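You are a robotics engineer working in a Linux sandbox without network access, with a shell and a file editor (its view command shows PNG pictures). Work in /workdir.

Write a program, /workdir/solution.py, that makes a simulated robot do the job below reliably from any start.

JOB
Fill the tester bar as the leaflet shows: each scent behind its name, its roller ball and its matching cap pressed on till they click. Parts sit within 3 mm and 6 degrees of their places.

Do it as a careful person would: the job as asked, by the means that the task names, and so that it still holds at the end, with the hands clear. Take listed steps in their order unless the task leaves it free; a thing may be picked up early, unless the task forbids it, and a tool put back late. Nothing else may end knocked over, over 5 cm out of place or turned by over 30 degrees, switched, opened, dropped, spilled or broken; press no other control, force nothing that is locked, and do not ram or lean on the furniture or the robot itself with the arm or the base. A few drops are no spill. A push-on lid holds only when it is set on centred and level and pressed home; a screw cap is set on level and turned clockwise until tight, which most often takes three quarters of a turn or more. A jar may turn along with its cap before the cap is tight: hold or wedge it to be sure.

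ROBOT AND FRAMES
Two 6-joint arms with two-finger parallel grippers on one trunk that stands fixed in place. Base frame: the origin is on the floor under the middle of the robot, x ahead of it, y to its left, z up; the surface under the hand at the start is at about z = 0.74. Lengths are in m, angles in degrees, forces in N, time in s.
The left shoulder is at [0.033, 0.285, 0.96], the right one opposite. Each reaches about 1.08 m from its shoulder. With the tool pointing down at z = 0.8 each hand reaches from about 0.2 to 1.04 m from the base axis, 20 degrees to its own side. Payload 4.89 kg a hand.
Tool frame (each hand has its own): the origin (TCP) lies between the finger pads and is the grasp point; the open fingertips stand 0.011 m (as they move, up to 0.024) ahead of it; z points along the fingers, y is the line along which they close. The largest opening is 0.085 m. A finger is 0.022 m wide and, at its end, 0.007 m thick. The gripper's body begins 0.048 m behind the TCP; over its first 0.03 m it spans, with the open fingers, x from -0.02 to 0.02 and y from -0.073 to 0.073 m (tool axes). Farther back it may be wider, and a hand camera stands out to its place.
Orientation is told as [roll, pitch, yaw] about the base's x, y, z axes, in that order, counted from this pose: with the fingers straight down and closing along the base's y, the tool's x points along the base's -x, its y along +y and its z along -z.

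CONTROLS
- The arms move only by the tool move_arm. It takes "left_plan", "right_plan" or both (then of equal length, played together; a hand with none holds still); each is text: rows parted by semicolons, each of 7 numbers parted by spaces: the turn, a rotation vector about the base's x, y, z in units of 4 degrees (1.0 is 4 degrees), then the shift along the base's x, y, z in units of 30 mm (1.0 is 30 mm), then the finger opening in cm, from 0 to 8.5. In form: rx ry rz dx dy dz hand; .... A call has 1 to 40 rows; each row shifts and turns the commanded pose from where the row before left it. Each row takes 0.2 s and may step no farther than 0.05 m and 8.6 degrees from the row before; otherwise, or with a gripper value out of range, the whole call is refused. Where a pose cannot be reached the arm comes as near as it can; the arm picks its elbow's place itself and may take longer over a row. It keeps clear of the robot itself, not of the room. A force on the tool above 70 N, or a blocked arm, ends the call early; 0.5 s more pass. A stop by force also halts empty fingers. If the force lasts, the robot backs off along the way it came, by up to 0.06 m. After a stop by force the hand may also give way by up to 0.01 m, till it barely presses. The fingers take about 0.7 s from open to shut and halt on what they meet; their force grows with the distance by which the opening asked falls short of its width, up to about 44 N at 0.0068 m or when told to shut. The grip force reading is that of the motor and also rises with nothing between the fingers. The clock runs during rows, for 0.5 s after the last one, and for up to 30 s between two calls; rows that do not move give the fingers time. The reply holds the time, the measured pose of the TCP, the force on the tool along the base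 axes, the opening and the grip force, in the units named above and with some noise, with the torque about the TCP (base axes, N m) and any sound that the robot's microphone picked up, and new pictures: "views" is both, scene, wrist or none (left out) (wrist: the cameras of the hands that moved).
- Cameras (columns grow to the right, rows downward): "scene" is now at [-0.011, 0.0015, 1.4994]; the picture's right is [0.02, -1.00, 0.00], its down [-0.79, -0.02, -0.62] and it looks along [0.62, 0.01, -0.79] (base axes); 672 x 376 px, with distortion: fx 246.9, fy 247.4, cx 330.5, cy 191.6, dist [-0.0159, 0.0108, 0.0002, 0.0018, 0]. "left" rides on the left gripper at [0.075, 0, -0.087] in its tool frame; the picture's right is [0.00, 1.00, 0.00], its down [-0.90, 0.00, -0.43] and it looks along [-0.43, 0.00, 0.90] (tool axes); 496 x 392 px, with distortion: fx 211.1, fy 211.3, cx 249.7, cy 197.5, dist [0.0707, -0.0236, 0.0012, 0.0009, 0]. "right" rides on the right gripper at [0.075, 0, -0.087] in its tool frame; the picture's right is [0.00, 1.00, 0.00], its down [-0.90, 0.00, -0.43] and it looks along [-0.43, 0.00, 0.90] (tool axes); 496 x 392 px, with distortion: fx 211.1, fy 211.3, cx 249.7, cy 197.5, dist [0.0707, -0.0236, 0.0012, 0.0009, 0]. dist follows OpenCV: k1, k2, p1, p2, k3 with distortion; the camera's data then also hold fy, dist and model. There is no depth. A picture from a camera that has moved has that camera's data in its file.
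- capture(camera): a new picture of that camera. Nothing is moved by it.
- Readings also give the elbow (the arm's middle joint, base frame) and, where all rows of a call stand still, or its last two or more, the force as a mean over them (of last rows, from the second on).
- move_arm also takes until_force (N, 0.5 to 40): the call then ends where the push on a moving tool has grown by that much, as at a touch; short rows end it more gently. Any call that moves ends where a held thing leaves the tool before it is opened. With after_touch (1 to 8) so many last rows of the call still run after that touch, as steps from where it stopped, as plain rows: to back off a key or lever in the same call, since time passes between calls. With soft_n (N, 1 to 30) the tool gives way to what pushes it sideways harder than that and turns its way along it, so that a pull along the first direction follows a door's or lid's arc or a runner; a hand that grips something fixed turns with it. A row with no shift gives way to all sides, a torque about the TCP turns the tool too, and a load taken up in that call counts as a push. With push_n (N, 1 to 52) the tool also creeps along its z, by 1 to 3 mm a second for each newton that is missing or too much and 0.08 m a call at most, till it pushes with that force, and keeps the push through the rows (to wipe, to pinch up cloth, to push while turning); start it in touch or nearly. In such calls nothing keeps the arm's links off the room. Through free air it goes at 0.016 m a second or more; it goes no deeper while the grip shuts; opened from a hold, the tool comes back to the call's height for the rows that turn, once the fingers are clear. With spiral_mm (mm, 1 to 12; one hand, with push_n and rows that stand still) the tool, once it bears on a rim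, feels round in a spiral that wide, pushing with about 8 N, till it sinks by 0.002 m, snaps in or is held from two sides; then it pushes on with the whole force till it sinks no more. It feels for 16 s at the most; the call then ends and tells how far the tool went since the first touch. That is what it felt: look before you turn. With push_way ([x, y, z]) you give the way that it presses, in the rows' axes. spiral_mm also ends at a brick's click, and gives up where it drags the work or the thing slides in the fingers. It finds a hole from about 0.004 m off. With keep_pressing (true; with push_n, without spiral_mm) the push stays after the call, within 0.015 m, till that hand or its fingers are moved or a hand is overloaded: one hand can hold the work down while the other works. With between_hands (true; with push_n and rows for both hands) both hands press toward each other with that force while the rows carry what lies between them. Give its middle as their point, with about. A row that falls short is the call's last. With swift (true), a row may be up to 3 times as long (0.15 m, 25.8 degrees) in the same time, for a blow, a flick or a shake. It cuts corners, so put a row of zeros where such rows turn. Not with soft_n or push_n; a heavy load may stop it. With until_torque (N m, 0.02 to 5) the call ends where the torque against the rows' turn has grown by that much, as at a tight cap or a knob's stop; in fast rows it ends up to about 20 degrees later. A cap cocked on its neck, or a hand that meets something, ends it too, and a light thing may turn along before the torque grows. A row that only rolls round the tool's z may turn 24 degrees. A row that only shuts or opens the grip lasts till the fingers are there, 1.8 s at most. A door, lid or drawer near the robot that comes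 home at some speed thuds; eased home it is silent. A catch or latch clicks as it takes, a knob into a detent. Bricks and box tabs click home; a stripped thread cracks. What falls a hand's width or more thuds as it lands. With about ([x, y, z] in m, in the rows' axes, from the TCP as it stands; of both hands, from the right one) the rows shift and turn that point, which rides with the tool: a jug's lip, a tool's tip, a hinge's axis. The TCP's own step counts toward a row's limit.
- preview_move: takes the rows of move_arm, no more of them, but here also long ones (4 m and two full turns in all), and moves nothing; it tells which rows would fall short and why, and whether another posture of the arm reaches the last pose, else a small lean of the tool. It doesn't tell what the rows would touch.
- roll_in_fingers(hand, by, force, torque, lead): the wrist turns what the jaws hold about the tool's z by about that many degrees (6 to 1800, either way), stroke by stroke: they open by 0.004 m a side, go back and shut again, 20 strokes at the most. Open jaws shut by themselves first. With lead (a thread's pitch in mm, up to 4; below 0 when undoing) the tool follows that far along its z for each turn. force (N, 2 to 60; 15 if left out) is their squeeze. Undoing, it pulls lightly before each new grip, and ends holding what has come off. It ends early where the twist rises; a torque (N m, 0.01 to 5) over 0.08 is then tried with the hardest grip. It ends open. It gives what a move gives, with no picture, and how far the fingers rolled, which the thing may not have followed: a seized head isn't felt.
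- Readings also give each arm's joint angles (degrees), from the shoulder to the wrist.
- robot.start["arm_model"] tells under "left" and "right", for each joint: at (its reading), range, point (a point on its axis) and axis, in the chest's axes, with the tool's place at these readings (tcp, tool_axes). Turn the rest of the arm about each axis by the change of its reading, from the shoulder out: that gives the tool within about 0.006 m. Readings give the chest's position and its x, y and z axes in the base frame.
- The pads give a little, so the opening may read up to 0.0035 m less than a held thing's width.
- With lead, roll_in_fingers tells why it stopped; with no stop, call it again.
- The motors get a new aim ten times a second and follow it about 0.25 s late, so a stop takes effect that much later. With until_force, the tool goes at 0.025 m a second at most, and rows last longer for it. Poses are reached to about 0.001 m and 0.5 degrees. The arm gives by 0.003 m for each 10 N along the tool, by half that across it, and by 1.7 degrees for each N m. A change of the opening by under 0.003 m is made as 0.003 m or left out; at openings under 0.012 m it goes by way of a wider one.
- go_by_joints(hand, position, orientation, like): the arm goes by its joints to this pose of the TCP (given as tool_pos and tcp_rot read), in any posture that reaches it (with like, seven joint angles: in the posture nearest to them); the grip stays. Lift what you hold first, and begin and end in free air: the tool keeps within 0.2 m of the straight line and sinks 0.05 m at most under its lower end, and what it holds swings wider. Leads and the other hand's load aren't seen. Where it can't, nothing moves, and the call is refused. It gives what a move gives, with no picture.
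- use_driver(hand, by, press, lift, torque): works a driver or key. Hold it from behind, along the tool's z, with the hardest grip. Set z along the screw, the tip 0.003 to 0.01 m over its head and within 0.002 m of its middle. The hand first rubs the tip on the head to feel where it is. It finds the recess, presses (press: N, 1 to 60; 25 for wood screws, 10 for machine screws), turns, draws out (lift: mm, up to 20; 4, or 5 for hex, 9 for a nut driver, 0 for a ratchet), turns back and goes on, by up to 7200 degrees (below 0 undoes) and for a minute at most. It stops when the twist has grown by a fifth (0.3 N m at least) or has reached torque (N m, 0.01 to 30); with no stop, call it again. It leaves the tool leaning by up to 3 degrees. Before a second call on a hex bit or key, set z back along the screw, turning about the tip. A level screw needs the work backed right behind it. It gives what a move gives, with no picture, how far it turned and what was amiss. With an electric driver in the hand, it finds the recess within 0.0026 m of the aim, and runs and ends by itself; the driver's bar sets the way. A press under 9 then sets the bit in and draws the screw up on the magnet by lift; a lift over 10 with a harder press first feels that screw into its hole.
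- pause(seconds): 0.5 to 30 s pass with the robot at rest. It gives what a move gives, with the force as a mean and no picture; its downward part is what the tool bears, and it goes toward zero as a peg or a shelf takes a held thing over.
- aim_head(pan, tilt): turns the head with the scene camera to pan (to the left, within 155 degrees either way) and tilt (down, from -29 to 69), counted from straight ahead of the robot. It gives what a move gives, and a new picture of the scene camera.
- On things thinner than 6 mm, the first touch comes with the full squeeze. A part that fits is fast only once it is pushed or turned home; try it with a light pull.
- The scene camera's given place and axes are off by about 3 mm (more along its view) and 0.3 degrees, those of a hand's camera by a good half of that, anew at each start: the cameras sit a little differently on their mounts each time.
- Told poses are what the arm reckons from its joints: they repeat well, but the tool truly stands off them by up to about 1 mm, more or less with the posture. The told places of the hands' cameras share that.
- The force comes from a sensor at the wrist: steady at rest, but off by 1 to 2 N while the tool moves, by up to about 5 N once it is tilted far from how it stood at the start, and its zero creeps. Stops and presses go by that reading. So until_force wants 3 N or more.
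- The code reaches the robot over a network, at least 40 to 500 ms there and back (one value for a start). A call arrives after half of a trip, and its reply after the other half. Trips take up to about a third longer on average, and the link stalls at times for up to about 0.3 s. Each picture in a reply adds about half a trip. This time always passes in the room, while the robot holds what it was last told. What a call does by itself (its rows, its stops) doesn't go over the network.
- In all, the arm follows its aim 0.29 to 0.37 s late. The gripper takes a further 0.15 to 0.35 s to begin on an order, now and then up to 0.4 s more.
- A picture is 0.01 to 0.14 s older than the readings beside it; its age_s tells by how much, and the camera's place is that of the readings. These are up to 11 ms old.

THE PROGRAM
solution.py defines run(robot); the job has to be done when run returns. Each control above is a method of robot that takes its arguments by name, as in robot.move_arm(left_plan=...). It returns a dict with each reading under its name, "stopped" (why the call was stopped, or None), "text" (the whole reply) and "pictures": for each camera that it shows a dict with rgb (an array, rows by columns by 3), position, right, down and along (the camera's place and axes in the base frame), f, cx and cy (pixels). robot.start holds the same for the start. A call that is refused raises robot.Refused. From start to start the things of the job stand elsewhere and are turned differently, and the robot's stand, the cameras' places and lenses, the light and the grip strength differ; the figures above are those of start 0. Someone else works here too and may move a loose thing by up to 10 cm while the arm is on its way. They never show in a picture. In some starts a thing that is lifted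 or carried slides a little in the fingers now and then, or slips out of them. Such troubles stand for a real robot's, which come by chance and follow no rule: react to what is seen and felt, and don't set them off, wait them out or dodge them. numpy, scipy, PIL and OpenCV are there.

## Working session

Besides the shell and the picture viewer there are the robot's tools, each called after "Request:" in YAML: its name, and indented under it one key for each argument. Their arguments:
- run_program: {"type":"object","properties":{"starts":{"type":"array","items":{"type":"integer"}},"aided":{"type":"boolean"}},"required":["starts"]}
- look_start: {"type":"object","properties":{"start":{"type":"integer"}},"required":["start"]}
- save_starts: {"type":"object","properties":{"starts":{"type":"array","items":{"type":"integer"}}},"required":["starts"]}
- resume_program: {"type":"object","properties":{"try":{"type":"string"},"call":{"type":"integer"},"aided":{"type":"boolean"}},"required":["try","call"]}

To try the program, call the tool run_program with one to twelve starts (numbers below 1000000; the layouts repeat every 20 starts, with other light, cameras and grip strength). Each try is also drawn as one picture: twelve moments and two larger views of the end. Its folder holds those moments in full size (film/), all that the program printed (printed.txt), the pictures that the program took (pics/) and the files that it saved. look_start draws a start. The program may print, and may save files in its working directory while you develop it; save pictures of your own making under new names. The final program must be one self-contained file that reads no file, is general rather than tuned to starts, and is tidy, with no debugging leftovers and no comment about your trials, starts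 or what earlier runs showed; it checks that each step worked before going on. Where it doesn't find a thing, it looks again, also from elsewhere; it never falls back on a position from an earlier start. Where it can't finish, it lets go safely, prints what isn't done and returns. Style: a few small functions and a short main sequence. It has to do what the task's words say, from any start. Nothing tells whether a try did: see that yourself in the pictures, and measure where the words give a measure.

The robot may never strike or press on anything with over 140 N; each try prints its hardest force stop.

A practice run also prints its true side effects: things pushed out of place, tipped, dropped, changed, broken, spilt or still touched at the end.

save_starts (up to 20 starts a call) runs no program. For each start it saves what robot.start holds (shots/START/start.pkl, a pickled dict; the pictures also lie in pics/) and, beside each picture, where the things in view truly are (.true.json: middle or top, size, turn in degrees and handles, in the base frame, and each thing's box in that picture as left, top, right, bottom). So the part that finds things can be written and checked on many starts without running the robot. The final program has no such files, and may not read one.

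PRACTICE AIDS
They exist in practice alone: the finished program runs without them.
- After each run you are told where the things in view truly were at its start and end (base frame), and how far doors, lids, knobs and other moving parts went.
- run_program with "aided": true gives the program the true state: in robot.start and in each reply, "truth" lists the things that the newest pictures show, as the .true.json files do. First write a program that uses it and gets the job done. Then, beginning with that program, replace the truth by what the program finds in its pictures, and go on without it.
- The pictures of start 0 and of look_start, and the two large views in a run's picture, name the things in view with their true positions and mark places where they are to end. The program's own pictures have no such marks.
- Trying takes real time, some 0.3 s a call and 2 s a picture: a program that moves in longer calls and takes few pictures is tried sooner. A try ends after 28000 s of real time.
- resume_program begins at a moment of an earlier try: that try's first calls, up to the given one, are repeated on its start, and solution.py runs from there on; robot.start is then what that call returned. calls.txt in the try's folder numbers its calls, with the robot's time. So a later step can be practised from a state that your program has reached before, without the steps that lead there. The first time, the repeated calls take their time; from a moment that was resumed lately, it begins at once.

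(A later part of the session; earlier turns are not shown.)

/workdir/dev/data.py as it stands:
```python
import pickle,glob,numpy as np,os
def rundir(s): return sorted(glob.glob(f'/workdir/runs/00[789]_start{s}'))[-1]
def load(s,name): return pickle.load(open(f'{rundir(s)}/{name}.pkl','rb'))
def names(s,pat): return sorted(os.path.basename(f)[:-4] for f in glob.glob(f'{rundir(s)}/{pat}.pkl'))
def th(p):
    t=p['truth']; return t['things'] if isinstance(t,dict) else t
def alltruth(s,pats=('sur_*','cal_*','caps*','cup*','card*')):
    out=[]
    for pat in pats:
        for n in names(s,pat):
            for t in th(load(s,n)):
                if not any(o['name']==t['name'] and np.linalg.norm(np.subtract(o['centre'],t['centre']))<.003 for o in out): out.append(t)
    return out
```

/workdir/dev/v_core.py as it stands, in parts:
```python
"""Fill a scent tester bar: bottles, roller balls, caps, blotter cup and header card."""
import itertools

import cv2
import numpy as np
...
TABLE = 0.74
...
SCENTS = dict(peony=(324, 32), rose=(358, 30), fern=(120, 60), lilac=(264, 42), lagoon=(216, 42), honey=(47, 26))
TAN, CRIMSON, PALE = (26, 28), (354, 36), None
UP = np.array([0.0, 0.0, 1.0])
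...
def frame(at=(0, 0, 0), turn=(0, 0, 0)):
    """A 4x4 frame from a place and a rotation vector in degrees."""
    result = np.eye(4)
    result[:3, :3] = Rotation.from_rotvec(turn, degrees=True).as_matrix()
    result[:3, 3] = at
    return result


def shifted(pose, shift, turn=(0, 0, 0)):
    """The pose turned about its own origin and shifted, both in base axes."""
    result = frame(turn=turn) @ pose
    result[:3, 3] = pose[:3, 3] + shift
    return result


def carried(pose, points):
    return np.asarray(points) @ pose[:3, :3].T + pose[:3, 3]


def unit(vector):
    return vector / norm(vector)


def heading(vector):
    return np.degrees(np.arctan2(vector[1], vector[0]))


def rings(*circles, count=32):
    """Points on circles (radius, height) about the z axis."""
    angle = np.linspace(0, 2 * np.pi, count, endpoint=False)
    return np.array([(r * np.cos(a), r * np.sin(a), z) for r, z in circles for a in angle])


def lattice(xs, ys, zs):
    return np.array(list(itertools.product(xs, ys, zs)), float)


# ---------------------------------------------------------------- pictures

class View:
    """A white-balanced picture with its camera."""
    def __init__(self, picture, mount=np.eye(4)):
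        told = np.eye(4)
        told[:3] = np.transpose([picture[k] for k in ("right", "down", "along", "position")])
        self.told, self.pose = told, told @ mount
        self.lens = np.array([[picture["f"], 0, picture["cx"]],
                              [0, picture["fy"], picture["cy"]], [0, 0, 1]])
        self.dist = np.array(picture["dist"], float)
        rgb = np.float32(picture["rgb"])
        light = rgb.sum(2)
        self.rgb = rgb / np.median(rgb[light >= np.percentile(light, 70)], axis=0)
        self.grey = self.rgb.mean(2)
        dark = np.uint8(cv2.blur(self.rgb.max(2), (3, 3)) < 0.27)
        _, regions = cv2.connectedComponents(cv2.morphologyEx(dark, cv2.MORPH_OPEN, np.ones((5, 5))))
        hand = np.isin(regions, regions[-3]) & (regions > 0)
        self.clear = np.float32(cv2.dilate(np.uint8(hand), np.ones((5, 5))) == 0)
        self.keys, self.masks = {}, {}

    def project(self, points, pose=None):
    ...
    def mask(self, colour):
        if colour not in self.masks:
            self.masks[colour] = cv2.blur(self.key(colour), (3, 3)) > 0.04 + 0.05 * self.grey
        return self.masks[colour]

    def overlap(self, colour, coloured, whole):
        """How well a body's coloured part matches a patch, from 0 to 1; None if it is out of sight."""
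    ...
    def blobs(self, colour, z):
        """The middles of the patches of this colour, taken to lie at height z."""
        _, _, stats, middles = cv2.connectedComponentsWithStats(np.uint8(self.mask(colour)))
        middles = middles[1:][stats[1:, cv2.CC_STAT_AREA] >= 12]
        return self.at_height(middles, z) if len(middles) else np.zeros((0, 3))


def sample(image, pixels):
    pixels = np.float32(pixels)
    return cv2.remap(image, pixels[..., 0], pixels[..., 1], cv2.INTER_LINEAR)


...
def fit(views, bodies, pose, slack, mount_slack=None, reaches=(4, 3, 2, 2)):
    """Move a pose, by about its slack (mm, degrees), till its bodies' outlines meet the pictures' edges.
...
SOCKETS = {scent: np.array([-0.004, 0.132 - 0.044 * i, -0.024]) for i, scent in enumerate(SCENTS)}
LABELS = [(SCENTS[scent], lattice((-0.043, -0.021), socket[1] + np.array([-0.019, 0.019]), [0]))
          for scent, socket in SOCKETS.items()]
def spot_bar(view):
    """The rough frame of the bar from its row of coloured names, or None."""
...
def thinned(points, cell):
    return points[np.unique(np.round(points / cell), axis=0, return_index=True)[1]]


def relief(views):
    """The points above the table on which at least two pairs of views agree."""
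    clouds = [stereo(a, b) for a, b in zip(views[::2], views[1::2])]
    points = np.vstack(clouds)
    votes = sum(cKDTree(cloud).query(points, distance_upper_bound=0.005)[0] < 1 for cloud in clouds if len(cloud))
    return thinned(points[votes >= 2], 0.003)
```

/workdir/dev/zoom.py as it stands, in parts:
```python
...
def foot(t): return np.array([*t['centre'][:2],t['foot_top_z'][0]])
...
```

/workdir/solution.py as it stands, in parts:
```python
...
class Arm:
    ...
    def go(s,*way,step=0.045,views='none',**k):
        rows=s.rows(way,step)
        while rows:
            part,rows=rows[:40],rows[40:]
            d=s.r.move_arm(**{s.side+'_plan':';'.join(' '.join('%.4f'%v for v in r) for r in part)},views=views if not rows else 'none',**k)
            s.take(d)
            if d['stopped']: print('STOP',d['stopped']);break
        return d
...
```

```bash
cd /workdir/dev; cp v_core.py p1.py
python3 - <<'E'
s=open('p1.py').read()
s=s.replace("import itertools\n","import itertools\nfrom dataclasses import dataclass\n")
s=s.replace("self.told, self.pose = told, told @ mount","self.pose = told @ mount")
open('p1.py','w').write(s)
E
cat > p2.py <<'E'


# ---------------------------------------------------------------- the parts
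# A part's frame lies in the middle of its foot, with z toward its top.

@dataclass(eq=False)
class Kind:
    name: str
    radius: float
    height: float
    band: tuple             # the coloured stretch of its height
    hold: float             # the height at which the pads take it
    entry: float            # the height over its seat at which it can first touch
    short: float            # how far short of its seat it may stop and still be in
    likeness: float         # the least likeness that counts as seeing it
    foot: float = TABLE
    clicks: bool = False

    def __post_init__(self):
        self.coloured = rings(*((self.radius, z) for z in self.band))
        self.whole = rings((self.radius, 0), (self.radius, self.height))
        self.shell = rings(*((self.radius, z) for z in np.linspace(0, self.height, 8)), count=16)


BOTTLE = Kind("bottle", 0.0100, 0.066, (0.022, 0.050), 0.050, 0.024, 0.009, 0.50)
ROLLER = Kind("roller ball", 0.0065, 0.023, (0.0085, 0.0175), 0.018, 0.008, 0.004, 0.55, TABLE + 0.006, True)
CAP = Kind("cap", 0.0108, 0.032, (0, 0.032), 0.024, 0.025, 0.005, 0.60, clicks=True)
CUP = Kind("blotter cup", 0.0168, 0.089, (0, 0.056), 0.040, 0.024, 0.009, 0.40)
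CARD = Kind("header card", 0.0015, 0.130, (0.122, 0.130), 0.115, 0.024, 0.009, 0.45, TABLE + 0.004)
CARD.shell = lattice([0], np.linspace(-0.085, 0.085, 29), np.linspace(0, CARD.height, 22))
ARC = np.linspace(0, np.pi, 9)
SCALLOPS = [(CRIMSON, np.c_[np.full(9, -CARD.radius), y + 0.007 * np.cos(ARC), CARD.height - 0.008 * np.sin(ARC)])
            for y in (np.arange(12) - 5.5) * 0.17 / 12]
KINDS = [BOTTLE, ROLLER, CAP, CUP, CARD]


@dataclass(eq=False)
class Part:
    name: str
    kind: Kind
    colour: tuple
    seat: np.ndarray        # where its foot belongs, in the bar's frame
    below: "Part" = None    # the part that has to be in first
    pose: np.ndarray = None
    done: bool = False
    tries: int = 0

    @property
    def lying(self):
        return self.pose is not None and abs(self.pose[2, 2]) < 0.5

    @property
    def middle(self):
        return carried(self.pose, (0, 0, self.kind.height / 2))


def list_parts():
    parts = []
    for scent, socket in SOCKETS.items():
        bottle = Part(f"{scent} bottle", BOTTLE, SCENTS[scent], socket)
        roller = Part(f"{scent} roller ball", ROLLER, PALE, socket + UP * 0.058, bottle)
        parts += [bottle, roller, Part(f"{scent} cap", CAP, SCENTS[scent], socket + UP * 0.056, roller)]
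    return parts + [Part(CUP.name, CUP, TAN, np.array([0.0015, -0.1335, -0.024])),
                    Part(CARD.name, CARD, CRIMSON, np.array([0.0355, 0.022, -0.024]))]


def overlaps(views, kind, colour, pose):
    coloured, whole = carried(pose, kind.coloured), carried(pose, kind.whole)
    return np.array([view.overlap(colour, coloured, whole) for view in views], float)


def likeness(views, kind, colour, pose):
    """The overlap with the pictures in the better half of the views that show the place."""
    seen = overlaps(views, kind, colour, pose)
    seen = np.sort(seen[seen >= 0])[::-1]
    count = max(min(2, len(views)), (len(seen) + 1) // 2)
    return seen[:count].sum() / count


def resting(kind, middle, toward=None):
    """The frame of a part that stands, or lies with its top toward a heading, with its colour's middle there."""
    pose = frame() if toward is None else frame(turn=UP * toward) @ frame(turn=(0, 90, 0))
    pose[:3, 3] = middle - carried(pose, kind.coloured.mean(0))
    return pose


def search(views, kind, colour, lying, allowed, keep):
    """The places that look most like such a part, as (likeness, frame)."""
    z = TABLE + kind.radius if lying else kind.foot + np.mean(kind.band)
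    spots = thinned(np.vstack([view.blobs(colour, z) for view in views]), 0.006)
    guesses = [resting(kind, spot, toward) for spot in spots if allowed(spot)
               for toward in ((0, 45, 90, 135) if lying else (None,))]
    scores = [likeness(views, kind, colour, pose) for pose in guesses]
    middle, found = kind.coloured.mean(0), []
    for score, pose in sorted(zip(scores, guesses), key=lambda item: -item[0]):
        if len(found) == keep or score < 0.3:
            break
        if all(norm(carried(pose, middle) - carried(other, middle)) > 0.015 for _, other in found):
            good = list(itertools.compress(views, overlaps(views, kind, colour, pose) > 0.5 * score))
            pose, _, _ = fit(good, [(colour, kind.coloured)], pose, (5, 5, 0.5, 0, 0, 20 * lying))
            found.append((likeness(views, kind, colour, pose), pose))
    return found


def spot_card(views):
    """The rough frame of the header card, with x toward its back, from its crimson top edge; or None."""
    xs, ys, height = np.arange(0.25, 1.05, 0.002), np.arange(-0.55, 0.55, 0.002), CARD.height - 0.003
    grid = lattice(xs, ys, [CARD.foot + height]).reshape(len(xs), len(ys), 3)
    votes = np.minimum(sum(sample(np.float32(view.mask(CRIMSON)), view.project(grid)) for view in views) / 4, 1)
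    patch = np.moveaxis(np.mgrid[-55:56, -55:56, :1][..., 0], 0, -1) * 0.002
    best, best_score = None, 0.45
    for turn in range(-70, 71, 2):
        across, along, _ = np.moveaxis(abs(carried(frame(turn=-UP * turn), patch)), -1, 0)
        line, beyond = (across < 0.003) & (along < 0.085), (across < 0.003) & (abs(along - 0.095) < 0.01)
        score = cv2.filter2D(votes, -1, (np.float32(line) - beyond) / line.sum())
        if score.max() > best_score:
            best, best_score = frame(grid.reshape(-1, 3)[score.argmax()] - UP * height, UP * turn), score.max()
    return best


def refit(views, part):
    """Correct a part's frame by these views, and tell whether they show it there."""
    kind = part.kind
    if kind is CARD:
        views = [view for view in views if carried(inv(part.pose), view.pose[:3, 3])[0] < -0.05]
        part.pose, score, _ = fit(views, SCALLOPS, part.pose, (3, 3, 0.3, 0, 0, 2))
    else:
        slack = (4, 4, 2 if kind is BOTTLE else 0.1, 0, 0, 15 * part.lying)
        part.pose, _, _ = fit(views, [(part.colour, kind.coloured)], part.pose, slack, reaches=(6, 4, 3, 2, 2))
        score = likeness(views[-1:], kind, part.colour, part.pose)
    return score > kind.likeness


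def end_shade(view, part):
    """How bright the middle of a lying part's nearer end is against its side."""
    kind = part.kind
    top = carried(inv(part.pose), view.pose[:3, 3])[2] > 0
    end = carried(part.pose, rings((0.002, kind.height * top), (0.005, kind.height * top), count=8))
    side = carried(part.pose, lattice([0], [0], np.linspace(0.2, 0.8, 9) * kind.height)) + UP * kind.radius
    end, side = (np.median(sample(view.rgb.max(2), view.project(points)[None])) for points in (end, side))
    return end / side
E
cat > p3.py <<'E'


# ---------------------------------------------------------------- the arms

WIDE = 0.085
TIPS = 0.023                # how far the fingertips stand ahead of the TCP
TRAVEL = TABLE + 0.215      # the height of the TCP at which a hand and its load clear the table's things
DOWN = np.diag([-1.0, 1.0, -1.0])
STILL = np.zeros(3)


class Setback(Exception):
    """A step that did not work out."""


def tool(at, yaw=0, pitch=0, roll=0):
    pose = frame(at)
    pose[:3, :3] = Rotation.from_euler("xyz", (roll, pitch, yaw), degrees=True).as_matrix() @ DOWN
    return pose


def angles(pose):
    """The roll, pitch and yaw of a pose of the tool."""
    return Rotation.from_matrix(pose[:3, :3] @ DOWN).as_euler("xyz", degrees=True)


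def raised(pose, z=TRAVEL):
    return shifted(pose, UP * max(0, z - pose[2, 3]))


def clearance(points, pose, opening):
    """How far the hand keeps from the nearest few of these points; below zero it meets them."""
    points = points[points[:, 2] > carried(pose, [(-0.011, 0, TIPS), (0.011, 0, TIPS)])[:, 2].min() + 0.002]
    x, y, z = carried(inv(pose), points).T
    boxes = [(-0.011, 0.011, opening / 2 + 0.007, TIPS), (-0.011, 0.011, opening / 2 + 0.013, 0.016),
             (-0.02, 0.02, opening / 2 + 0.03, -0.018), (-0.02, 0.02, opening / 2 + 0.042, -0.03),
             (-0.02, 0.02, 0.066, -0.05), (-0.056, 0.1, 0.045, -0.081)]
    beyond = np.array([(np.maximum(low - x, x - high), abs(y) - side, z - end) for low, high, side, end in boxes])
    gaps = (norm(np.maximum(beyond, 0), axis=1) + np.minimum(beyond.max(1), 0)).min(0)
    return np.partition(np.r_[gaps, 1, 1, 1], 2)[2]


class Arm:
    def __init__(self, robot, side):
        self.robot, self.side, self.sign = robot, side, 1 if side == "left" else -1
        self.mount, self.opening, self.clicks = np.eye(4), WIDE, 0
        self.read(robot.start)

    def read(self, reply):
        self.pose = tool(reply[f"{self.side}_tool_pos"], *reply[f"{self.side}_tcp_rot"][::-1])
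        self.width = reply[f"{self.side}_gripper_width"]
        self.push = reply[f"{self.side}_ft_force"][2]
        self.clicks += "snap" in str(reply.get("heard"))

    def look(self):
        return View(self.robot.capture(camera=self.side)["pictures"][self.side], self.mount)

    def reaches(self, pose):
        """Whether the arm is neither stretched, folded nor wound up at this pose."""
        wrist = carried(pose, (0, 0, -0.242)) - (0.06, 0.42 * self.sign, 0.96)
        out = np.sqrt(max(wrist[:2] @ wrist[:2] - 0.133 ** 2, 0))
        lean = np.arctan2(pose[:2, 2] @ unit(wrist[:2]), -pose[2, 2])
        span = np.hypot(out - 0.1 * np.cos(lean), wrist[2] - 0.1 * np.sin(lean))
        return 0.25 < span < 0.805 and -170 < self.sign * angles(pose)[2] < 121

    def play(self, rows, **options):
        """Run rows of (turn, shift), and tell whether they ended at a touch that was asked for."""
        for first in range(0, len(rows), 40):
            plan = ";".join(" ".join(f"{value:.4f}" for value in (*turn / 4, *shift / 0.03, self.opening * 100))
                            for turn, shift in rows[first:first + 40])
            reply = self.robot.move_arm(**{f"{self.side}_plan": plan}, views="none", **options)
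            self.read(reply)
            if reply["stopped"] and "as much as was asked" not in reply["stopped"]:
                raise Setback(reply["stopped"])
            if reply["stopped"]:
                return True
        return False

    def move(self, goal):
        for tolerance in (1, 2, 3):
            start, end, shift = angles(self.pose), angles(goal), goal[:3, 3] - self.pose[:3, 3]
            if norm(shift) < 0.001 * tolerance and abs(end - start).max() < 0.5 * tolerance:
                return
            count = int(max(norm(shift) / 0.04, abs(end - start).sum() / 8)) + 1
            way = Rotation.from_euler("xyz", np.linspace(start, end, count + 1), degrees=True)
            self.play([(turn, shift / count) for turn in (way[1:] * way[:-1].inv()).as_rotvec(degrees=True)])
        if norm(goal[:3, 3] - self.pose[:3, 3]) > 0.005:
            raise Setback(f"the {self.side} arm falls short")

    def travel(self, goal, z=TRAVEL):
        """Go up, across and down."""
        for pose in (raised(self.pose, z), raised(goal, z), goal):
            self.move(pose)

    def settle(self, goal, point):
        """Bring a point that rides with the tool exactly over where the goal pose has it."""
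        self.move(goal)
        for _ in range(5):
            miss = carried(goal, point) - carried(self.pose, point)
            if norm(miss[:2]) < 0.0003:
                return
            self.play([(STILL, 0.7 * miss)])

    def lower(self, depth, force, step=0.002):
        """Go straight down till the tool bears with that force, and tell whether it does."""
        count = int(abs(depth) / step) + 1
        return self.play([(STILL, -UP * depth / count)] * count, until_force=force)

    def grip(self, opening):
        self.opening = opening
        self.play([(STILL, STILL)])

    def park(self):
        self.travel(tool((0.45, 0.5 * self.sign, 1.05)))
E
cat > p4.py <<'E'


# ---------------------------------------------------------------- the bench

BAR_SHELL = lattice(np.linspace(-0.048, 0.048, 17), np.linspace(-0.162, 0.162, 55), [0])


class Bench:
    """The robot, and what it knows of the bar, the parts and the other things on the table."""

    def __init__(self, robot):
        self.robot, self.parts = robot, list_parts()
        self.arms = [Arm(robot, "left"), Arm(robot, "right")]
        self.bar, self.clutter, self.busy, self.surveys = None, None, None, 0

    def use(self, arm):
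        """Park the other arm, so that this one has the table."""
        if self.busy is not arm:
            self.arms[arm is self.arms[0]].park()
            self.busy = arm
        return arm

    def find_bar(self):
        """Spot the bar with the head's camera, or else with a hand's."""
        self.bar = spot_bar(View(self.robot.start["pictures"]["scene"]))
        for x, y in itertools.product((0.55, 0.7, 0.4), (0, -0.15, 0.15)):
            if self.bar is None:
                arm = self.use(self.arms[y <= 0])
                arm.travel(tool((x, y, TABLE + 0.28)))
                self.bar = spot_bar(arm.look())
        if self.bar is None:
            raise Setback("the bar is not to be seen")

    def calibrate(self, arm):
        """Find how a hand's camera sits on its mount, by looking at the bar's names from several sides."""
        self.use(arm)
        for _ in range(3):
            views = []
            for yaw, offset in ((0, (0, 0, 0.216)), (0, (0.01, 0, 0.126)),
                                (70, (-0.02, 0.02, 0.126)), (-70, (-0.02, -0.02, 0.126))):
                arm.travel(tool(self.bar[:3, 3] + offset, yaw), TABLE + 0.16)
                views.append(arm.look())
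            rough = spot_bar(views[0])
            if rough is not None:
                self.bar, share, mount = fit(views, LABELS, rough, (10, 10, 0.3, 0, 0, 3),
                                             (3, 3, 3, 0.3, 0.3, 0.3), (6, 4, 3, 2, 2))
                if share > 0.8:
                    arm.mount = arm.mount @ mount
                    return
        raise Setback("the names on the bar are not to be made out")

    def sight_bar(self, views):
        """Correct the bar's frame by these views, and tell whether they show it."""
        for rough in itertools.chain([self.bar], map(spot_bar, views)):
            if rough is not None:
                pose, share, _ = fit(views, LABELS, rough, (5, 5, 0.1, 0, 0, 2), reaches=(5, 3, 2, 2))
                if share > 0.7 and all(view.mask(colour)[tuple(np.int32(view.project(corner))[::-1])]
                                       is not None for view in [] for colour, corner in []):
                    self.bar = pose
                    for part in self.parts:
                        if part.done:
                            part.pose = pose @ frame(part.seat)
                    return True
        return False

    def scan(self):
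        """Pairs of pictures from all over the table, taken from other places each time."""
        views, nudge = [], 0.04 * np.array([np.sin(2.4 * self.surveys), np.sin(1.5 * self.surveys)])
        self.surveys += 1
        rows = [(-0.20, -0.06, 0.08, 0.22), (0.22, 0.08, -0.06, -0.20)]
        stations = [self.bar[:2, 3] + nudge + (dx, dy) for i, dy in enumerate((0.30, 0.12, -0.06, -0.26))
                    for dx in rows[i % 2]]
        for arm in sorted(self.arms, key=lambda arm: arm is not self.busy):
            for x, y in stations:
                if (y > 0) == (arm.sign > 0):
                    poses = [[tool((x + dx + step, y + step, TABLE + 0.26)) for step in (-0.014, 0.014)]
                             for dx in (0, -0.03, 0.03, -0.06, 0.06, -0.09, -0.12)]
                    for pose in next((pair for pair in poses if all(map(arm.reaches, pair))), []):
                        self.use(arm).travel(pose)
                        views.append(arm.look())
        return views

    def survey(self):
        """Find the bar, the parts that are still to do, and what else stands on the table."""
        views = self.scan()
        near = sorted(views, key=lambda view: norm(view.pose[:2, 3] - self.bar[:2, 3] + (0.1, 0)))
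        if not self.sight_bar(near[:4]):
            raise Setback("the bar is not to be seen")
        cloud = relief(views)
        self.locate(views, cloud)
        known = np.vstack([carried(self.bar, BAR_SHELL)] + self.shells())
        self.clutter = cloud[cKDTree(known).query(cloud)[0] > 0.01]

    def locate(self, views, cloud):
        """Give each part that is still to do the free place that looks most like it."""
        solid, to_bar = cKDTree(cloud), inv(self.bar)
        todo = [part for part in self.parts if not part.done]

        def loose(spot):
            x, y, _ = carried(to_bar, spot)
            return (abs(x) > 0.048 or abs(y) > 0.162) and abs(x) < 0.42 and abs(y) < 0.55

        def loose_and_solid(spot):
            return loose(spot) and solid.query(spot)[0] < 0.008

        offers = []
        for kind, colour in {(part.kind, part.colour) for part in todo if part.kind is not CARD}:
            for lying in (False, True) if kind is CAP else (False,):
                allowed, keep = (loose_and_solid, 10) if kind is ROLLER else (loose, 3)
                for score, pose in search(views, kind, colour, lying, allowed, keep):
                    if score > kind.likeness:
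                        offers.append((score - 0.3 * norm(pose[:2, 3] - self.bar[:2, 3]), kind, colour, pose))
        for part in todo:
            part.pose = spot_card(views) if part.kind is CARD else None
        for _, kind, colour, pose in sorted(offers, key=lambda offer: -offer[0]):
            middle = carried(pose, (0, 0, kind.height / 2))
            takers = [part for part in todo if (part.kind, part.colour) == (kind, colour) and part.pose is None]
            if takers and all(norm((part.middle - middle)[:2]) > 0.018 for part in todo if part.pose is not None):
                takers[0].pose = pose

    def shells(self, but=()):
        return [carried(part.pose, part.kind.shell) for part in self.parts
                if part.pose is not None and part not in but]

    def obstacles(self, part):
        """The things that a hand has to keep clear of while it handles this part, each as points."""
        stack = [part, part.below, part.below and part.below.below]
        return [self.clutter, carried(self.bar, BAR_SHELL)] + self.shells(stack)

    def free_spot(self, part):
        """A place on the table before the bar, with room to both sides."""
        spots = carried(self.bar, lattice(np.arange(-0.22, -0.1, 0.01), np.arange(-0.25, 0.26, 0.01), [0]))[:, :2]
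        room = cKDTree(np.vstack(self.obstacles(part))[:, :2] * (1, 0.5)).query(spots * (1, 0.5))[0]
        return np.r_[spots[np.argmax(np.minimum(room, 0.11) - 0.05 * abs(spots[:, 1]))], TABLE]


# ---------------------------------------------------------------- grips

@dataclass
class Grip:
    pose: np.ndarray        # of the tool, in the part's frame
    width: float

    @property
    def opening(self):
        return max(self.width + 0.013, 0.026)


def grip_on(part, yaw, lean, width=None):
    """The grip with the hand at this yaw and lean, and the fingertips just past the place to hold."""
    kind = part.kind
    pivot = part.middle if part.lying else carried(part.pose, UP * kind.hold)
    spare = min(0.008, pivot[2] - TABLE - 0.002) - 0.011 * abs(np.sin(np.radians(lean)))
    pose = tool(pivot, yaw, lean) @ frame(UP * (spare / np.cos(np.radians(lean)) - TIPS))
    return Grip(inv(part.pose) @ pose, width or 2 * kind.radius)


def grips_on(part):
    if part.lying:
        along = heading(part.pose[:3, 2])
        return [grip_on(part, along + turn, lean, part.kind.height if turn % 180 else None)
                for turn in (0, 90, 180, 270) for lean in ((0,) if turn % 180 else (0, -15, 15, -30, 30))]
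    yaws = heading(part.pose[:3, 0]) + np.array([-90, 90]) if part.kind is CARD else range(-165, 166, 15)
    return [grip_on(part, yaw, lean) for yaw in yaws for lean in (0, -12, 12, -24, 24)]


def spins(pose):
    return [shifted(pose, STILL, UP * turn) for turn in range(0, 360, 15)]


def travel_height(part):
    return TRAVEL + 0.04 * (part.kind is CARD)


def plan(bench, part, grips, goals):
    """The arm, grip and goal with which the hand keeps clearest, most upright and least turned."""
    def near(pose):
        groups = [points[norm(points[:, :2] - pose[:2, 3], axis=1) < 0.22] for points in bench.obstacles(part)]
        return [points for points in groups if len(points)]

    def cost(arm, pose, opening, groups):
        if not (arm.reaches(pose) and arm.reaches(raised(pose, travel_height(part)))):
            return np.inf
        _, pitch, yaw = angles(pose)
        crowding = sum(np.exp(-clearance(points, pose, opening) / 0.005) for points in groups)
        return 5 * crowding + abs(pitch) / 50 + abs(yaw) / 400 + 0.1 * (arm is not bench.busy)

    here, there = near(part.pose), near(goals[0])
    picks = [(cost(arm, part.pose @ grip.pose, grip.opening, here), arm, grip) for arm in bench.arms for grip in grips]
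    best, least = None, np.inf
    for first, arm, grip in sorted(picks, key=lambda pick: pick[0])[:60]:
        for goal in goals if first < least else ():
            total = first + cost(arm, goal @ grip.pose, grip.opening, there)
            if total < least:
                best, least = (arm, grip, goal), total
    if best is None:
        raise Setback("it is out of reach")
    return best


# ---------------------------------------------------------------- handling

RETRIES = [STILL] + [radius * np.array([np.cos(a), np.sin(a), 0])
                     for radius in (0.001, 0.002) for a in np.radians((0, 180, 60, 240, 120, 300))]


def pick(arm, part, grip):
    """Look at a part from two sides, take hold of it, and return its frame in the tool's."""
    above = raised(part.pose @ grip.pose)
    sides = [above @ frame(turn=UP * turn) @ frame((back, 0, 0)) for back in (0.06, 0) for turn in (90, -90)]
    if part.kind is CARD:
        sides = [pose for pose in sides if pose[:3, 0] @ part.pose[:3, 0] < 0]
    sides = [] if part.lying else [pose for pose in sides if arm.reaches(pose)]
    arm.travel(min(sides[:2], key=lambda pose: abs(angles(pose)[2]), default=above))
    arm.grip(WIDE)
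    views = [arm.look()]
    if not refit(views, part):
        raise Setback("it is not where it was")
    arm.opening = grip.opening
    arm.travel(shifted(part.pose @ grip.pose, UP * 0.055))
    if not refit(views + [arm.look()], part):
        raise Setback("it is not where it was")
    target = part.pose @ grip.pose
    arm.settle(shifted(target, UP * 0.045), STILL)
    if arm.lower(arm.pose[2, 3] - target[2, 3], 8, 0.004):
        raise Setback("the fingers met something")
    held = inv(grip.pose)
    held[[0, 2], 3] = carried(inv(arm.pose), part.pose[:3, 3])[[0, 2]]
    arm.grip(0)
    if abs(arm.width - grip.width) > 0.003:
        raise Setback("the fingers did not get it")
    return held


def carry(arm, part, pose):
    """Bring the held part over a pose of the tool."""
    width = arm.width
    arm.travel(raised(pose, travel_height(part)), travel_height(part))
    if abs(arm.width - width) > 0.002:
        raise Setback("it slipped from the fingers")


def insert(arm, part, held, goal):
    """Lower the held part into a seat, feeling round if it catches; tell whether it went in."""
    kind = part.kind
    for offset in RETRIES:
        arm.settle(shifted(goal, offset + UP * (kind.entry + 0.004)) @ inv(held), held[:3, 3])
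        arm.lower(kind.entry + 0.012, 12)
        if (arm.pose @ held)[2, 3] < goal[2, 3] + kind.short:
            return True
        arm.move(shifted(arm.pose, UP * 0.008))
    return False


def set_down(arm, part, grip, held, goal):
    """Put the held part down gently, and let go."""
    carry(arm, part, goal @ inv(held))
    arm.move(shifted(goal, UP * 0.03) @ inv(held))
    arm.lower(0.04, 5)
    arm.grip(grip.opening)
    part.pose = goal


def press(arm, part, clicks):
    """Press on a part's top with the shut fingers till it clicks."""
    top = carried(part.pose, UP * part.kind.height)
    arm.move(shifted(arm.pose, UP * (top[2] + TIPS + 0.02 - arm.pose[2, 3])))
    arm.move(tool(top + UP * (TIPS + 0.015), angles(arm.pose)[2]))
    arm.grip(0)
    unloaded = arm.push
    arm.lower(0.025, 10)
    for _ in range(10):
        if arm.clicks > clicks:
            return
        if arm.push - unloaded < 50:
            arm.play([(STILL, -UP * 0.0015)] * 2)
    raise Setback("it did not click")


def stand_up(bench, part):
    """Lay a lying part in the open, see which end is its top, and stand it on its foot."""
    spot = bench.free_spot(part)
    goals = [resting(part.kind, spot + UP * part.kind.radius, toward) for toward in (90, -90)]
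    rolls = [goal @ frame(turn=UP * roll) for goal in goals for roll in [heading(inv(goal)[:2, 2]) - heading(inv(part.pose)[:2, 2])]]
    arm, grip, goal = plan(bench, part, grips_on(part), rolls)
    set_down(arm, part, grip, pick(bench.use(arm), part, grip), goal)
    views = []
    for sense in (1, -1):
        toward = sense * part.pose[:3, 2]
        arm.travel(tool(part.middle - 0.075 * toward + UP * 0.13, heading(toward)))
        arm.grip(WIDE)
        views.append(arm.look())
    if not refit(views, part):
        raise Setback("it rolled away")
    if end_shade(views[0], part) > end_shade(views[1], part):
        part.pose = part.pose @ frame(UP * part.kind.height, (180, 0, 0))
    grip = grip_on(part, heading(part.pose[:3, 2]), 50)
    arm, grip, goal = plan(bench, part, [grip], spins(frame(spot)))
    set_down(arm, part, grip, pick(bench.use(arm), part, grip), goal)


def fit_in(bench, part):
    """Take a standing part and put it in its seat."""
    seat = bench.bar @ frame(part.seat)
    arm, grip, goal = plan(bench, part, grips_on(part), [seat] if part.kind is CARD else spins(seat))
    goal = inv(bench.bar) @ goal
    held = pick(bench.use(arm), part, grip)
    over = carried(bench.bar, part.seat)
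    stations = [tool((over[0] + dx, over[1] + dy, travel_height(part))) for dx, dy in ((0, 0), (-0.06, 0), (-0.06, 0.08), (-0.06, -0.08))]
    seen = False
    for station in filter(arm.reaches, stations):
        carry(arm, part, station)
        seen = bench.sight_bar([arm.look()])
        if seen:
            break
    clicks, goal = arm.clicks, bench.bar @ goal
    carry(arm, part, goal @ inv(held))
    if not (seen and insert(arm, part, held, goal)):
        set_down(arm, part, grip, held, part.pose)
        raise Setback("it did not go in")
    arm.grip(grip.opening)
    part.pose = goal
    if part.kind.clicks and arm.clicks == clicks:
        press(arm, part, clicks)
    part.done = True


def let_go(arm):
    """Put down whatever the hand may hold, and go up."""
    if arm.opening == 0 and arm.width > 0.002:
        arm.lower(arm.pose[2, 3] - TABLE - TIPS, 5, 0.004)
        arm.grip(min(arm.width + 0.012, WIDE))
    arm.move(raised(arm.pose))


def next_part(parts):
    """The part to do next, in the leaflet's order."""
    ready = [part for part in parts if not part.done and part.tries < 4 and (not part.below or part.below.done)]
    return min(ready, key=lambda part: (KINDS.index(part.kind), part.tries, part.lying), default=None)


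def fill(bench):
    stale = True
    while part := next_part(bench.parts):
        try:
            if stale or part.pose is None:
                bench.survey()
                stale, part = False, next_part(bench.parts)
            if part.pose is None:
                raise Setback("it is not to be seen")
            if part.lying:
                stand_up(bench, part)
            fit_in(bench, part)
        except Setback as setback:
            print(f"{part.name}: {setback}")
            part.tries, stale = part.tries + 1, True
            let_go(bench.busy)


def run(robot):
    bench = Bench(robot)
    try:
        bench.find_bar()
        for arm in bench.arms:
            bench.calibrate(arm)
        fill(bench)
        bench.busy.park()
    except (Setback, robot.Refused) as setback:
        print(f"Stopped: {setback}")
    undone = [part.name for part in bench.parts if not part.done]
    print("Not done: " + ", ".join(undone) if undone else "The tester bar is filled.")
E
python3 - <<'E'
s=open('p4.py').read()
s=s.replace("""                if share > 0.7 and all(view.mask(colour)[tuple(np.int32(view.project(corner))[::-1])]
                                       is not None for view in [] for colour, corner in []):
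""","""                if share > 0.7:
""")
open('p4.py','w').write(s)
E
cat > build.sh <<'E'
#!/bin/bash
cd /workdir/dev
cat p1.py p2.py p3.py p4.py > sol.py
if [ "$1" = final ]; then cp sol.py ../solution.py; else cat sol.py ${1:-hook.py} > ../solution.py; fi
python3 -c "import sol" && wc -l sol.py
E
chmod +x build.sh
cat > hook.py <<'E'


# ---- dev hook
import pickle as _pk, functools as _ft, time as _time
_LOG, _N = [], [0]
def _note(tag, **k):
    _LOG.append(dict(tag=tag, call=_N[0], **k))
class _Spy:
    def __init__(s, r): s.r, s.start, s.Refused = r, r.start, r.Refused
    def __getattr__(s, name):
        def call(**k):
            d = getattr(s.r, name)(**k); _N[0] += 1
            _note('call', name=name, args={a: b for a, b in k.items() if 'plan' not in a}, side='left' if 'left_plan' in k or k.get('camera') == 'left' else 'right',
                  d={a: b for a, b in d.items() if a not in ('pictures', 'text', 'arm_model')})
            return d
        return call
def _wrap(owner, name, after):
    f = owner[name] if isinstance(owner, dict) else getattr(owner, name)
    def g(*a, **k):
        t = _time.process_time(); n = _N[0]
        r = f(*a, **k); _note(name, first=n, cpu=_time.process_time() - t, **after(r, *a, **k)); return r
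    owner.__setitem__(name, g) if isinstance(owner, dict) else setattr(owner, name, g)
_G = globals()
_wrap(Bench, 'calibrate', lambda r, b, arm: dict(side=arm.side, mount=arm.mount, bar=b.bar))
_wrap(Bench, 'survey', lambda r, b: dict(bar=b.bar, clutter=np.float32(b.clutter), parts={p.name: p.pose for p in b.parts if not p.done}))
_wrap(Bench, 'sight_bar', lambda r, b, v: dict(ok=r, bar=b.bar))
_wrap(_G, 'refit', lambda r, v, p: dict(ok=r, part=p.name, pose=p.pose, n=len(v)))
_wrap(_G, 'plan', lambda r, b, p, *a: dict(part=p.name, side=r[0].side, grasp=p.pose @ r[1].pose, release=r[2] @ r[1].pose, width=r[1].width,
      gaps=[min(clearance(q, pose, r[1].opening) for q in b.obstacles(p)) for pose in (p.pose @ r[1].pose, r[2] @ r[1].pose)]))
_wrap(_G, 'pick', lambda r, a, p, g: dict(part=p.name, held=r))
_wrap(_G, 'insert', lambda r, a, p, h, g: dict(part=p.name, ok=r, goal=g, pose=a.pose @ h))
_wrap(_G, 'press', lambda r, a, p, c: dict(part=p.name, push=a.push))
_wrap(_G, 'end_shade', lambda r, v, p: dict(part=p.name, shade=r))
_wrap(_G, 'fit_in', lambda r, b, p: dict(part=p.name))
_print, _run = print, run
def print(*a):
    _note('print', text=' '.join(map(str, a))); _print(_N[0], ' '.join(map(str, a))[:150])
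def run(robot):
    try:
        _note('start', d={a: b for a, b in robot.start.items() if a not in ('pictures', 'text', 'arm_model')})
        _run(_Spy(robot))
    finally:
        _pk.dump(_LOG, open('log.pkl', 'wb'))
E
./build.sh
```

```text
886 sol.py
```

```bash
cd /workdir/dev; python3 - <<'E'
s=open('p4.py').read()
s=s.replace("""    rolls = [goal @ frame(turn=UP * roll) for goal in goals for roll in [heading(inv(goal)[:2, 2]) - heading(inv(part.pose)[:2, 2])]]
    arm, grip, goal = plan(bench, part, grips_on(part), rolls)
""","""    arm, grip, goal = plan(bench, part, grips_on(part), goals)
""")
s=s.replace("""        arm.lower(kind.entry + 0.012, 12)
        if (arm.pose @ held)[2, 3] < goal[2, 3] + kind.short:
""","""        if arm.lower(kind.entry + 0.015, 12) and (arm.pose @ held)[2, 3] < goal[2, 3] + kind.short:
""")
open('p4.py','w').write(s)
E
./build.sh
cat > t_plan.py <<'E'
from data import *
from sol import *
import time,sys
M=pickle.load(open('mounts.pkl','rb'))
class R: pass
for s in map(int,sys.argv[1:]):
    r=R();r.start=load(s,'start');b=Bench(r);b.busy=b.arms[1]
    b.find_bar()
    W=[View(load(s,n),M[s,'left' if 'left' in n else 'right']) for n in names(s,'sur_*')]
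    b.scan=lambda:W
    t=time.time();b.survey();print(s,'survey %.0fs'%(time.time()-t),len(b.clutter))
    T=alltruth(s)
    while part:=next_part(b.parts):
        if part.pose is None: print('   ',part.name,'MISSING');part.done=True;continue
        e=min(T,key=lambda t:norm(t['centre']-part.middle))
        seat=b.bar@frame(part.seat);t=time.time()
        if part.lying: sp=b.free_spot(part);goals=[resting(part.kind, sp + UP * part.kind.radius, toward) for toward in (90, -90)]
        else: goals=[seat] if part.kind is CARD else spins(seat)
        arm,g,goal=plan(b,part,grips_on(part),goals)
        gp=[min(clearance(q,P,g.opening) for q in b.obstacles(part))*1000 for P in (part.pose@g.pose,goal@g.pose)]
        print('    %-20s %-22s %4.1f'%(part.name,e['name'],norm(e['centre']-part.middle)*1000),'L' if part.lying else ' ',arm.side[0],angles(part.pose@g.pose).round()[1:],angles(goal@g.pose).round()[1:],'gaps %.0f %.0f'%tuple(gp),'%.1fs'%(time.time()-t),goal[:2,3].round(2) if part.lying else '')
        b.busy=arm;part.pose=seat;part.done=True
E
python3 t_plan.py 30 31
```

```text
884 sol.py
30 survey 9s 13642
    peony bottle         peony tester bottle     0.4   r [  0. -60.] [0. 0.] gaps 9 94 0.2s 
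    rose bottle          rose tester bottle      0.6   r [ 0. 45.] [  0. -75.] gaps 24 22 0.5s 
    fern bottle          fern tester bottle      0.4   r [0. 0.] [  0. -75.] gaps 136 22 0.4s 
    lilac bottle         lilac tester bottle     2.1   r [-12.  15.] [-12.  75.] gaps 20 22 0.3s 
    lagoon bottle        lagoon tester bottle    1.0   l [0. 0.] [  0. -75.] gaps 12 22 0.4s 
    honey bottle         honey tester bottle     1.2   l [0. 0.] [  0. -75.] gaps 13 22 0.3s 
    peony roller ball    roller ball             0.9   r [ 0. 15.] [0. 0.] gaps 16 116 0.1s 
    rose roller ball     roller ball             1.2   r [ 0. 15.] [  0. -75.] gaps 16 25 0.2s 
    fern roller ball     roller ball             1.1   r [  0. -60.] [  0. -75.] gaps 22 25 0.3s 
    lilac roller ball    roller ball            45.6   r [0. 0.] [  0. -75.] gaps 26 25 0.2s 
    lagoon roller ball   roller ball             1.3   r [ 0. 60.] [  0. -75.] gaps 4 25 0.2s 
    honey roller ball    roller ball             1.1   r [0. 0.] [  0. -75.] gaps 32 25 0.2s 
    peony cap            tester cap              0.3   r [0. 0.] [  0. -75.] gaps 26 25 0.6s 
    rose cap             tester cap              0.9   r [ 0. 90.] [  0. -75.] gaps 12 21 0.5s 
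    fern cap             tester cap              1.1   r [-24.  60.] [-24.  90.] gaps 10 23 0.3s 
    lagoon cap           tester cap              1.1   r [0. 0.] [  0. -75.] gaps 49 25 0.6s 
    lilac cap            tester cap              0.8 L r [  0. -69.] [  0. -90.] gaps 10 76 0.0s [ 0.42 -0.01]
    honey cap            tester cap              1.5 L r [ 30. -36.] [30. 90.] gaps -3 72 0.0s [0.42 0.02]
    blotter cup          blotter cup             1.0   r [24. 30.] [ 24. -75.] gaps -5 25 0.1s 
    header card          header card             4.1   l [  0. -90.] [  0. -90.] gaps 129 188 0.0s 
31 survey 9s 13101
    peony bottle         peony tester bottle     2.4   l [-12. -60.] [-12.  -1.] gaps 31 70 0.2s 
    rose bottle          rose tester bottle      0.8   r [ 0. 75.] [ 0. 74.] gaps 22 22 0.5s 
    fern bottle          fern tester bottle      0.3   r [0. 0.] [ 0. 74.] gaps 35 22 0.3s 
    lilac bottle         lilac tester bottle     0.3   r [-12.  15.] [-12.  74.] gaps 8 22 0.3s 
    lagoon bottle        lagoon tester bottle    0.8   r [0. 0.] [ 0. 74.] gaps 61 22 0.4s 
    honey bottle         honey tester bottle     1.0   r [0. 0.] [ 0. 74.] gaps 76 22 0.6s 
    peony roller ball    roller ball             1.6   r [0. 0.] [ 0. -1.] gaps 16 114 0.1s 
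    rose roller ball     roller ball             1.6   r [ 0. 90.] [ 0. 74.] gaps 13 25 0.2s 
    fern roller ball     roller ball             1.2   r [ 0. 90.] [ 0. 74.] gaps 6 25 0.3s 
    lilac roller ball    roller ball            46.4   r [0. 0.] [ 0. 74.] gaps 28 25 0.2s 
    lagoon roller ball   roller ball             1.0   r [  0. -60.] [ 0. 74.] gaps 26 25 0.4s 
    honey roller ball    roller ball             0.8   r [0. 0.] [ 0. 74.] gaps 30 25 0.2s 
    peony cap            tester cap              1.5   r [ 0. 60.] [ 0. 74.] gaps 5 25 0.3s 
    rose cap             tester cap              0.6   r [24. 45.] [ 24. -91.] gaps 6 23 0.4s 
    fern cap             tester cap              0.9   r [-24. -15.] [-24.  89.] gaps 11 23 0.5s 
    lilac cap            tester cap              0.4   r [0. 0.] [ 0. 74.] gaps 27 21 0.6s 
    honey cap            tester cap              0.5   r [ 0. 30.] [ 0. 74.] gaps 9 25 0.3s 
    lagoon cap           tester cap              0.5 L r [ 0. 85.] [ 0. 90.] gaps -1 111 0.0s [0.38 0.06]
    blotter cup          blotter cup             2.5   r [ 24. -90.] [ 24. -76.] gaps -4 25 0.2s 
    header card          header card             5.0   r [  0. -86.] [  0. -91.] gaps 101 190 0.0s 
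```

```bash
cd /workdir/dev; sed -i 's|self.shell = rings(\*((self.radius, z) for z in np.linspace(0, self.height, 8)), count=16)|self.shell = rings(*itertools.product((0, self.radius), np.linspace(0, self.height, 8)), count=16)|' p2.py; ./build.sh
cat > top.py <<'E'
import numpy as np,cv2
def top(clutter,shells,bar,out=None,k=1400):
    im=np.full((int(.75*k),int(1.0*k),3),255,np.uint8)
    px=lambda p:(int((bar[1,3]+.5-p[1])*k),int((bar[0,3]+.42-p[0])*k))
    cm=cv2.applyColorMap(np.arange(256,dtype=np.uint8)[None],cv2.COLORMAP_JET)[0]
    for S in shells:
        for p in S: cv2.circle(im,px(p),1,(170,170,170),-1)
    for p in clutter[np.argsort(clutter[:,2])]: cv2.circle(im,px(p),2,cm[int(np.clip((p[2]-.745)/.1*255,0,255))].tolist(),-1)
    if out: cv2.imwrite(out,im)
    return im
E
cat > t_cl.py <<'E'
from data import *
from sol import *
from top import top
import sys
M=pickle.load(open('mounts.pkl','rb'))
class R: pass
s=int(sys.argv[1])
r=R();r.start=load(s,'start');b=Bench(r);b.busy=b.arms[1]
b.find_bar()
W=[View(load(s,n),M[s,'left' if 'left' in n else 'right']) for n in names(s,'sur_*')]
b.scan=lambda:W
b.survey();top(b.clutter,b.shells()+[carried(b.bar,BAR_SHELL)],b.bar,'/tmp/a.png')
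E
python3 t_cl.py 30
```

```text
884 sol.py
```

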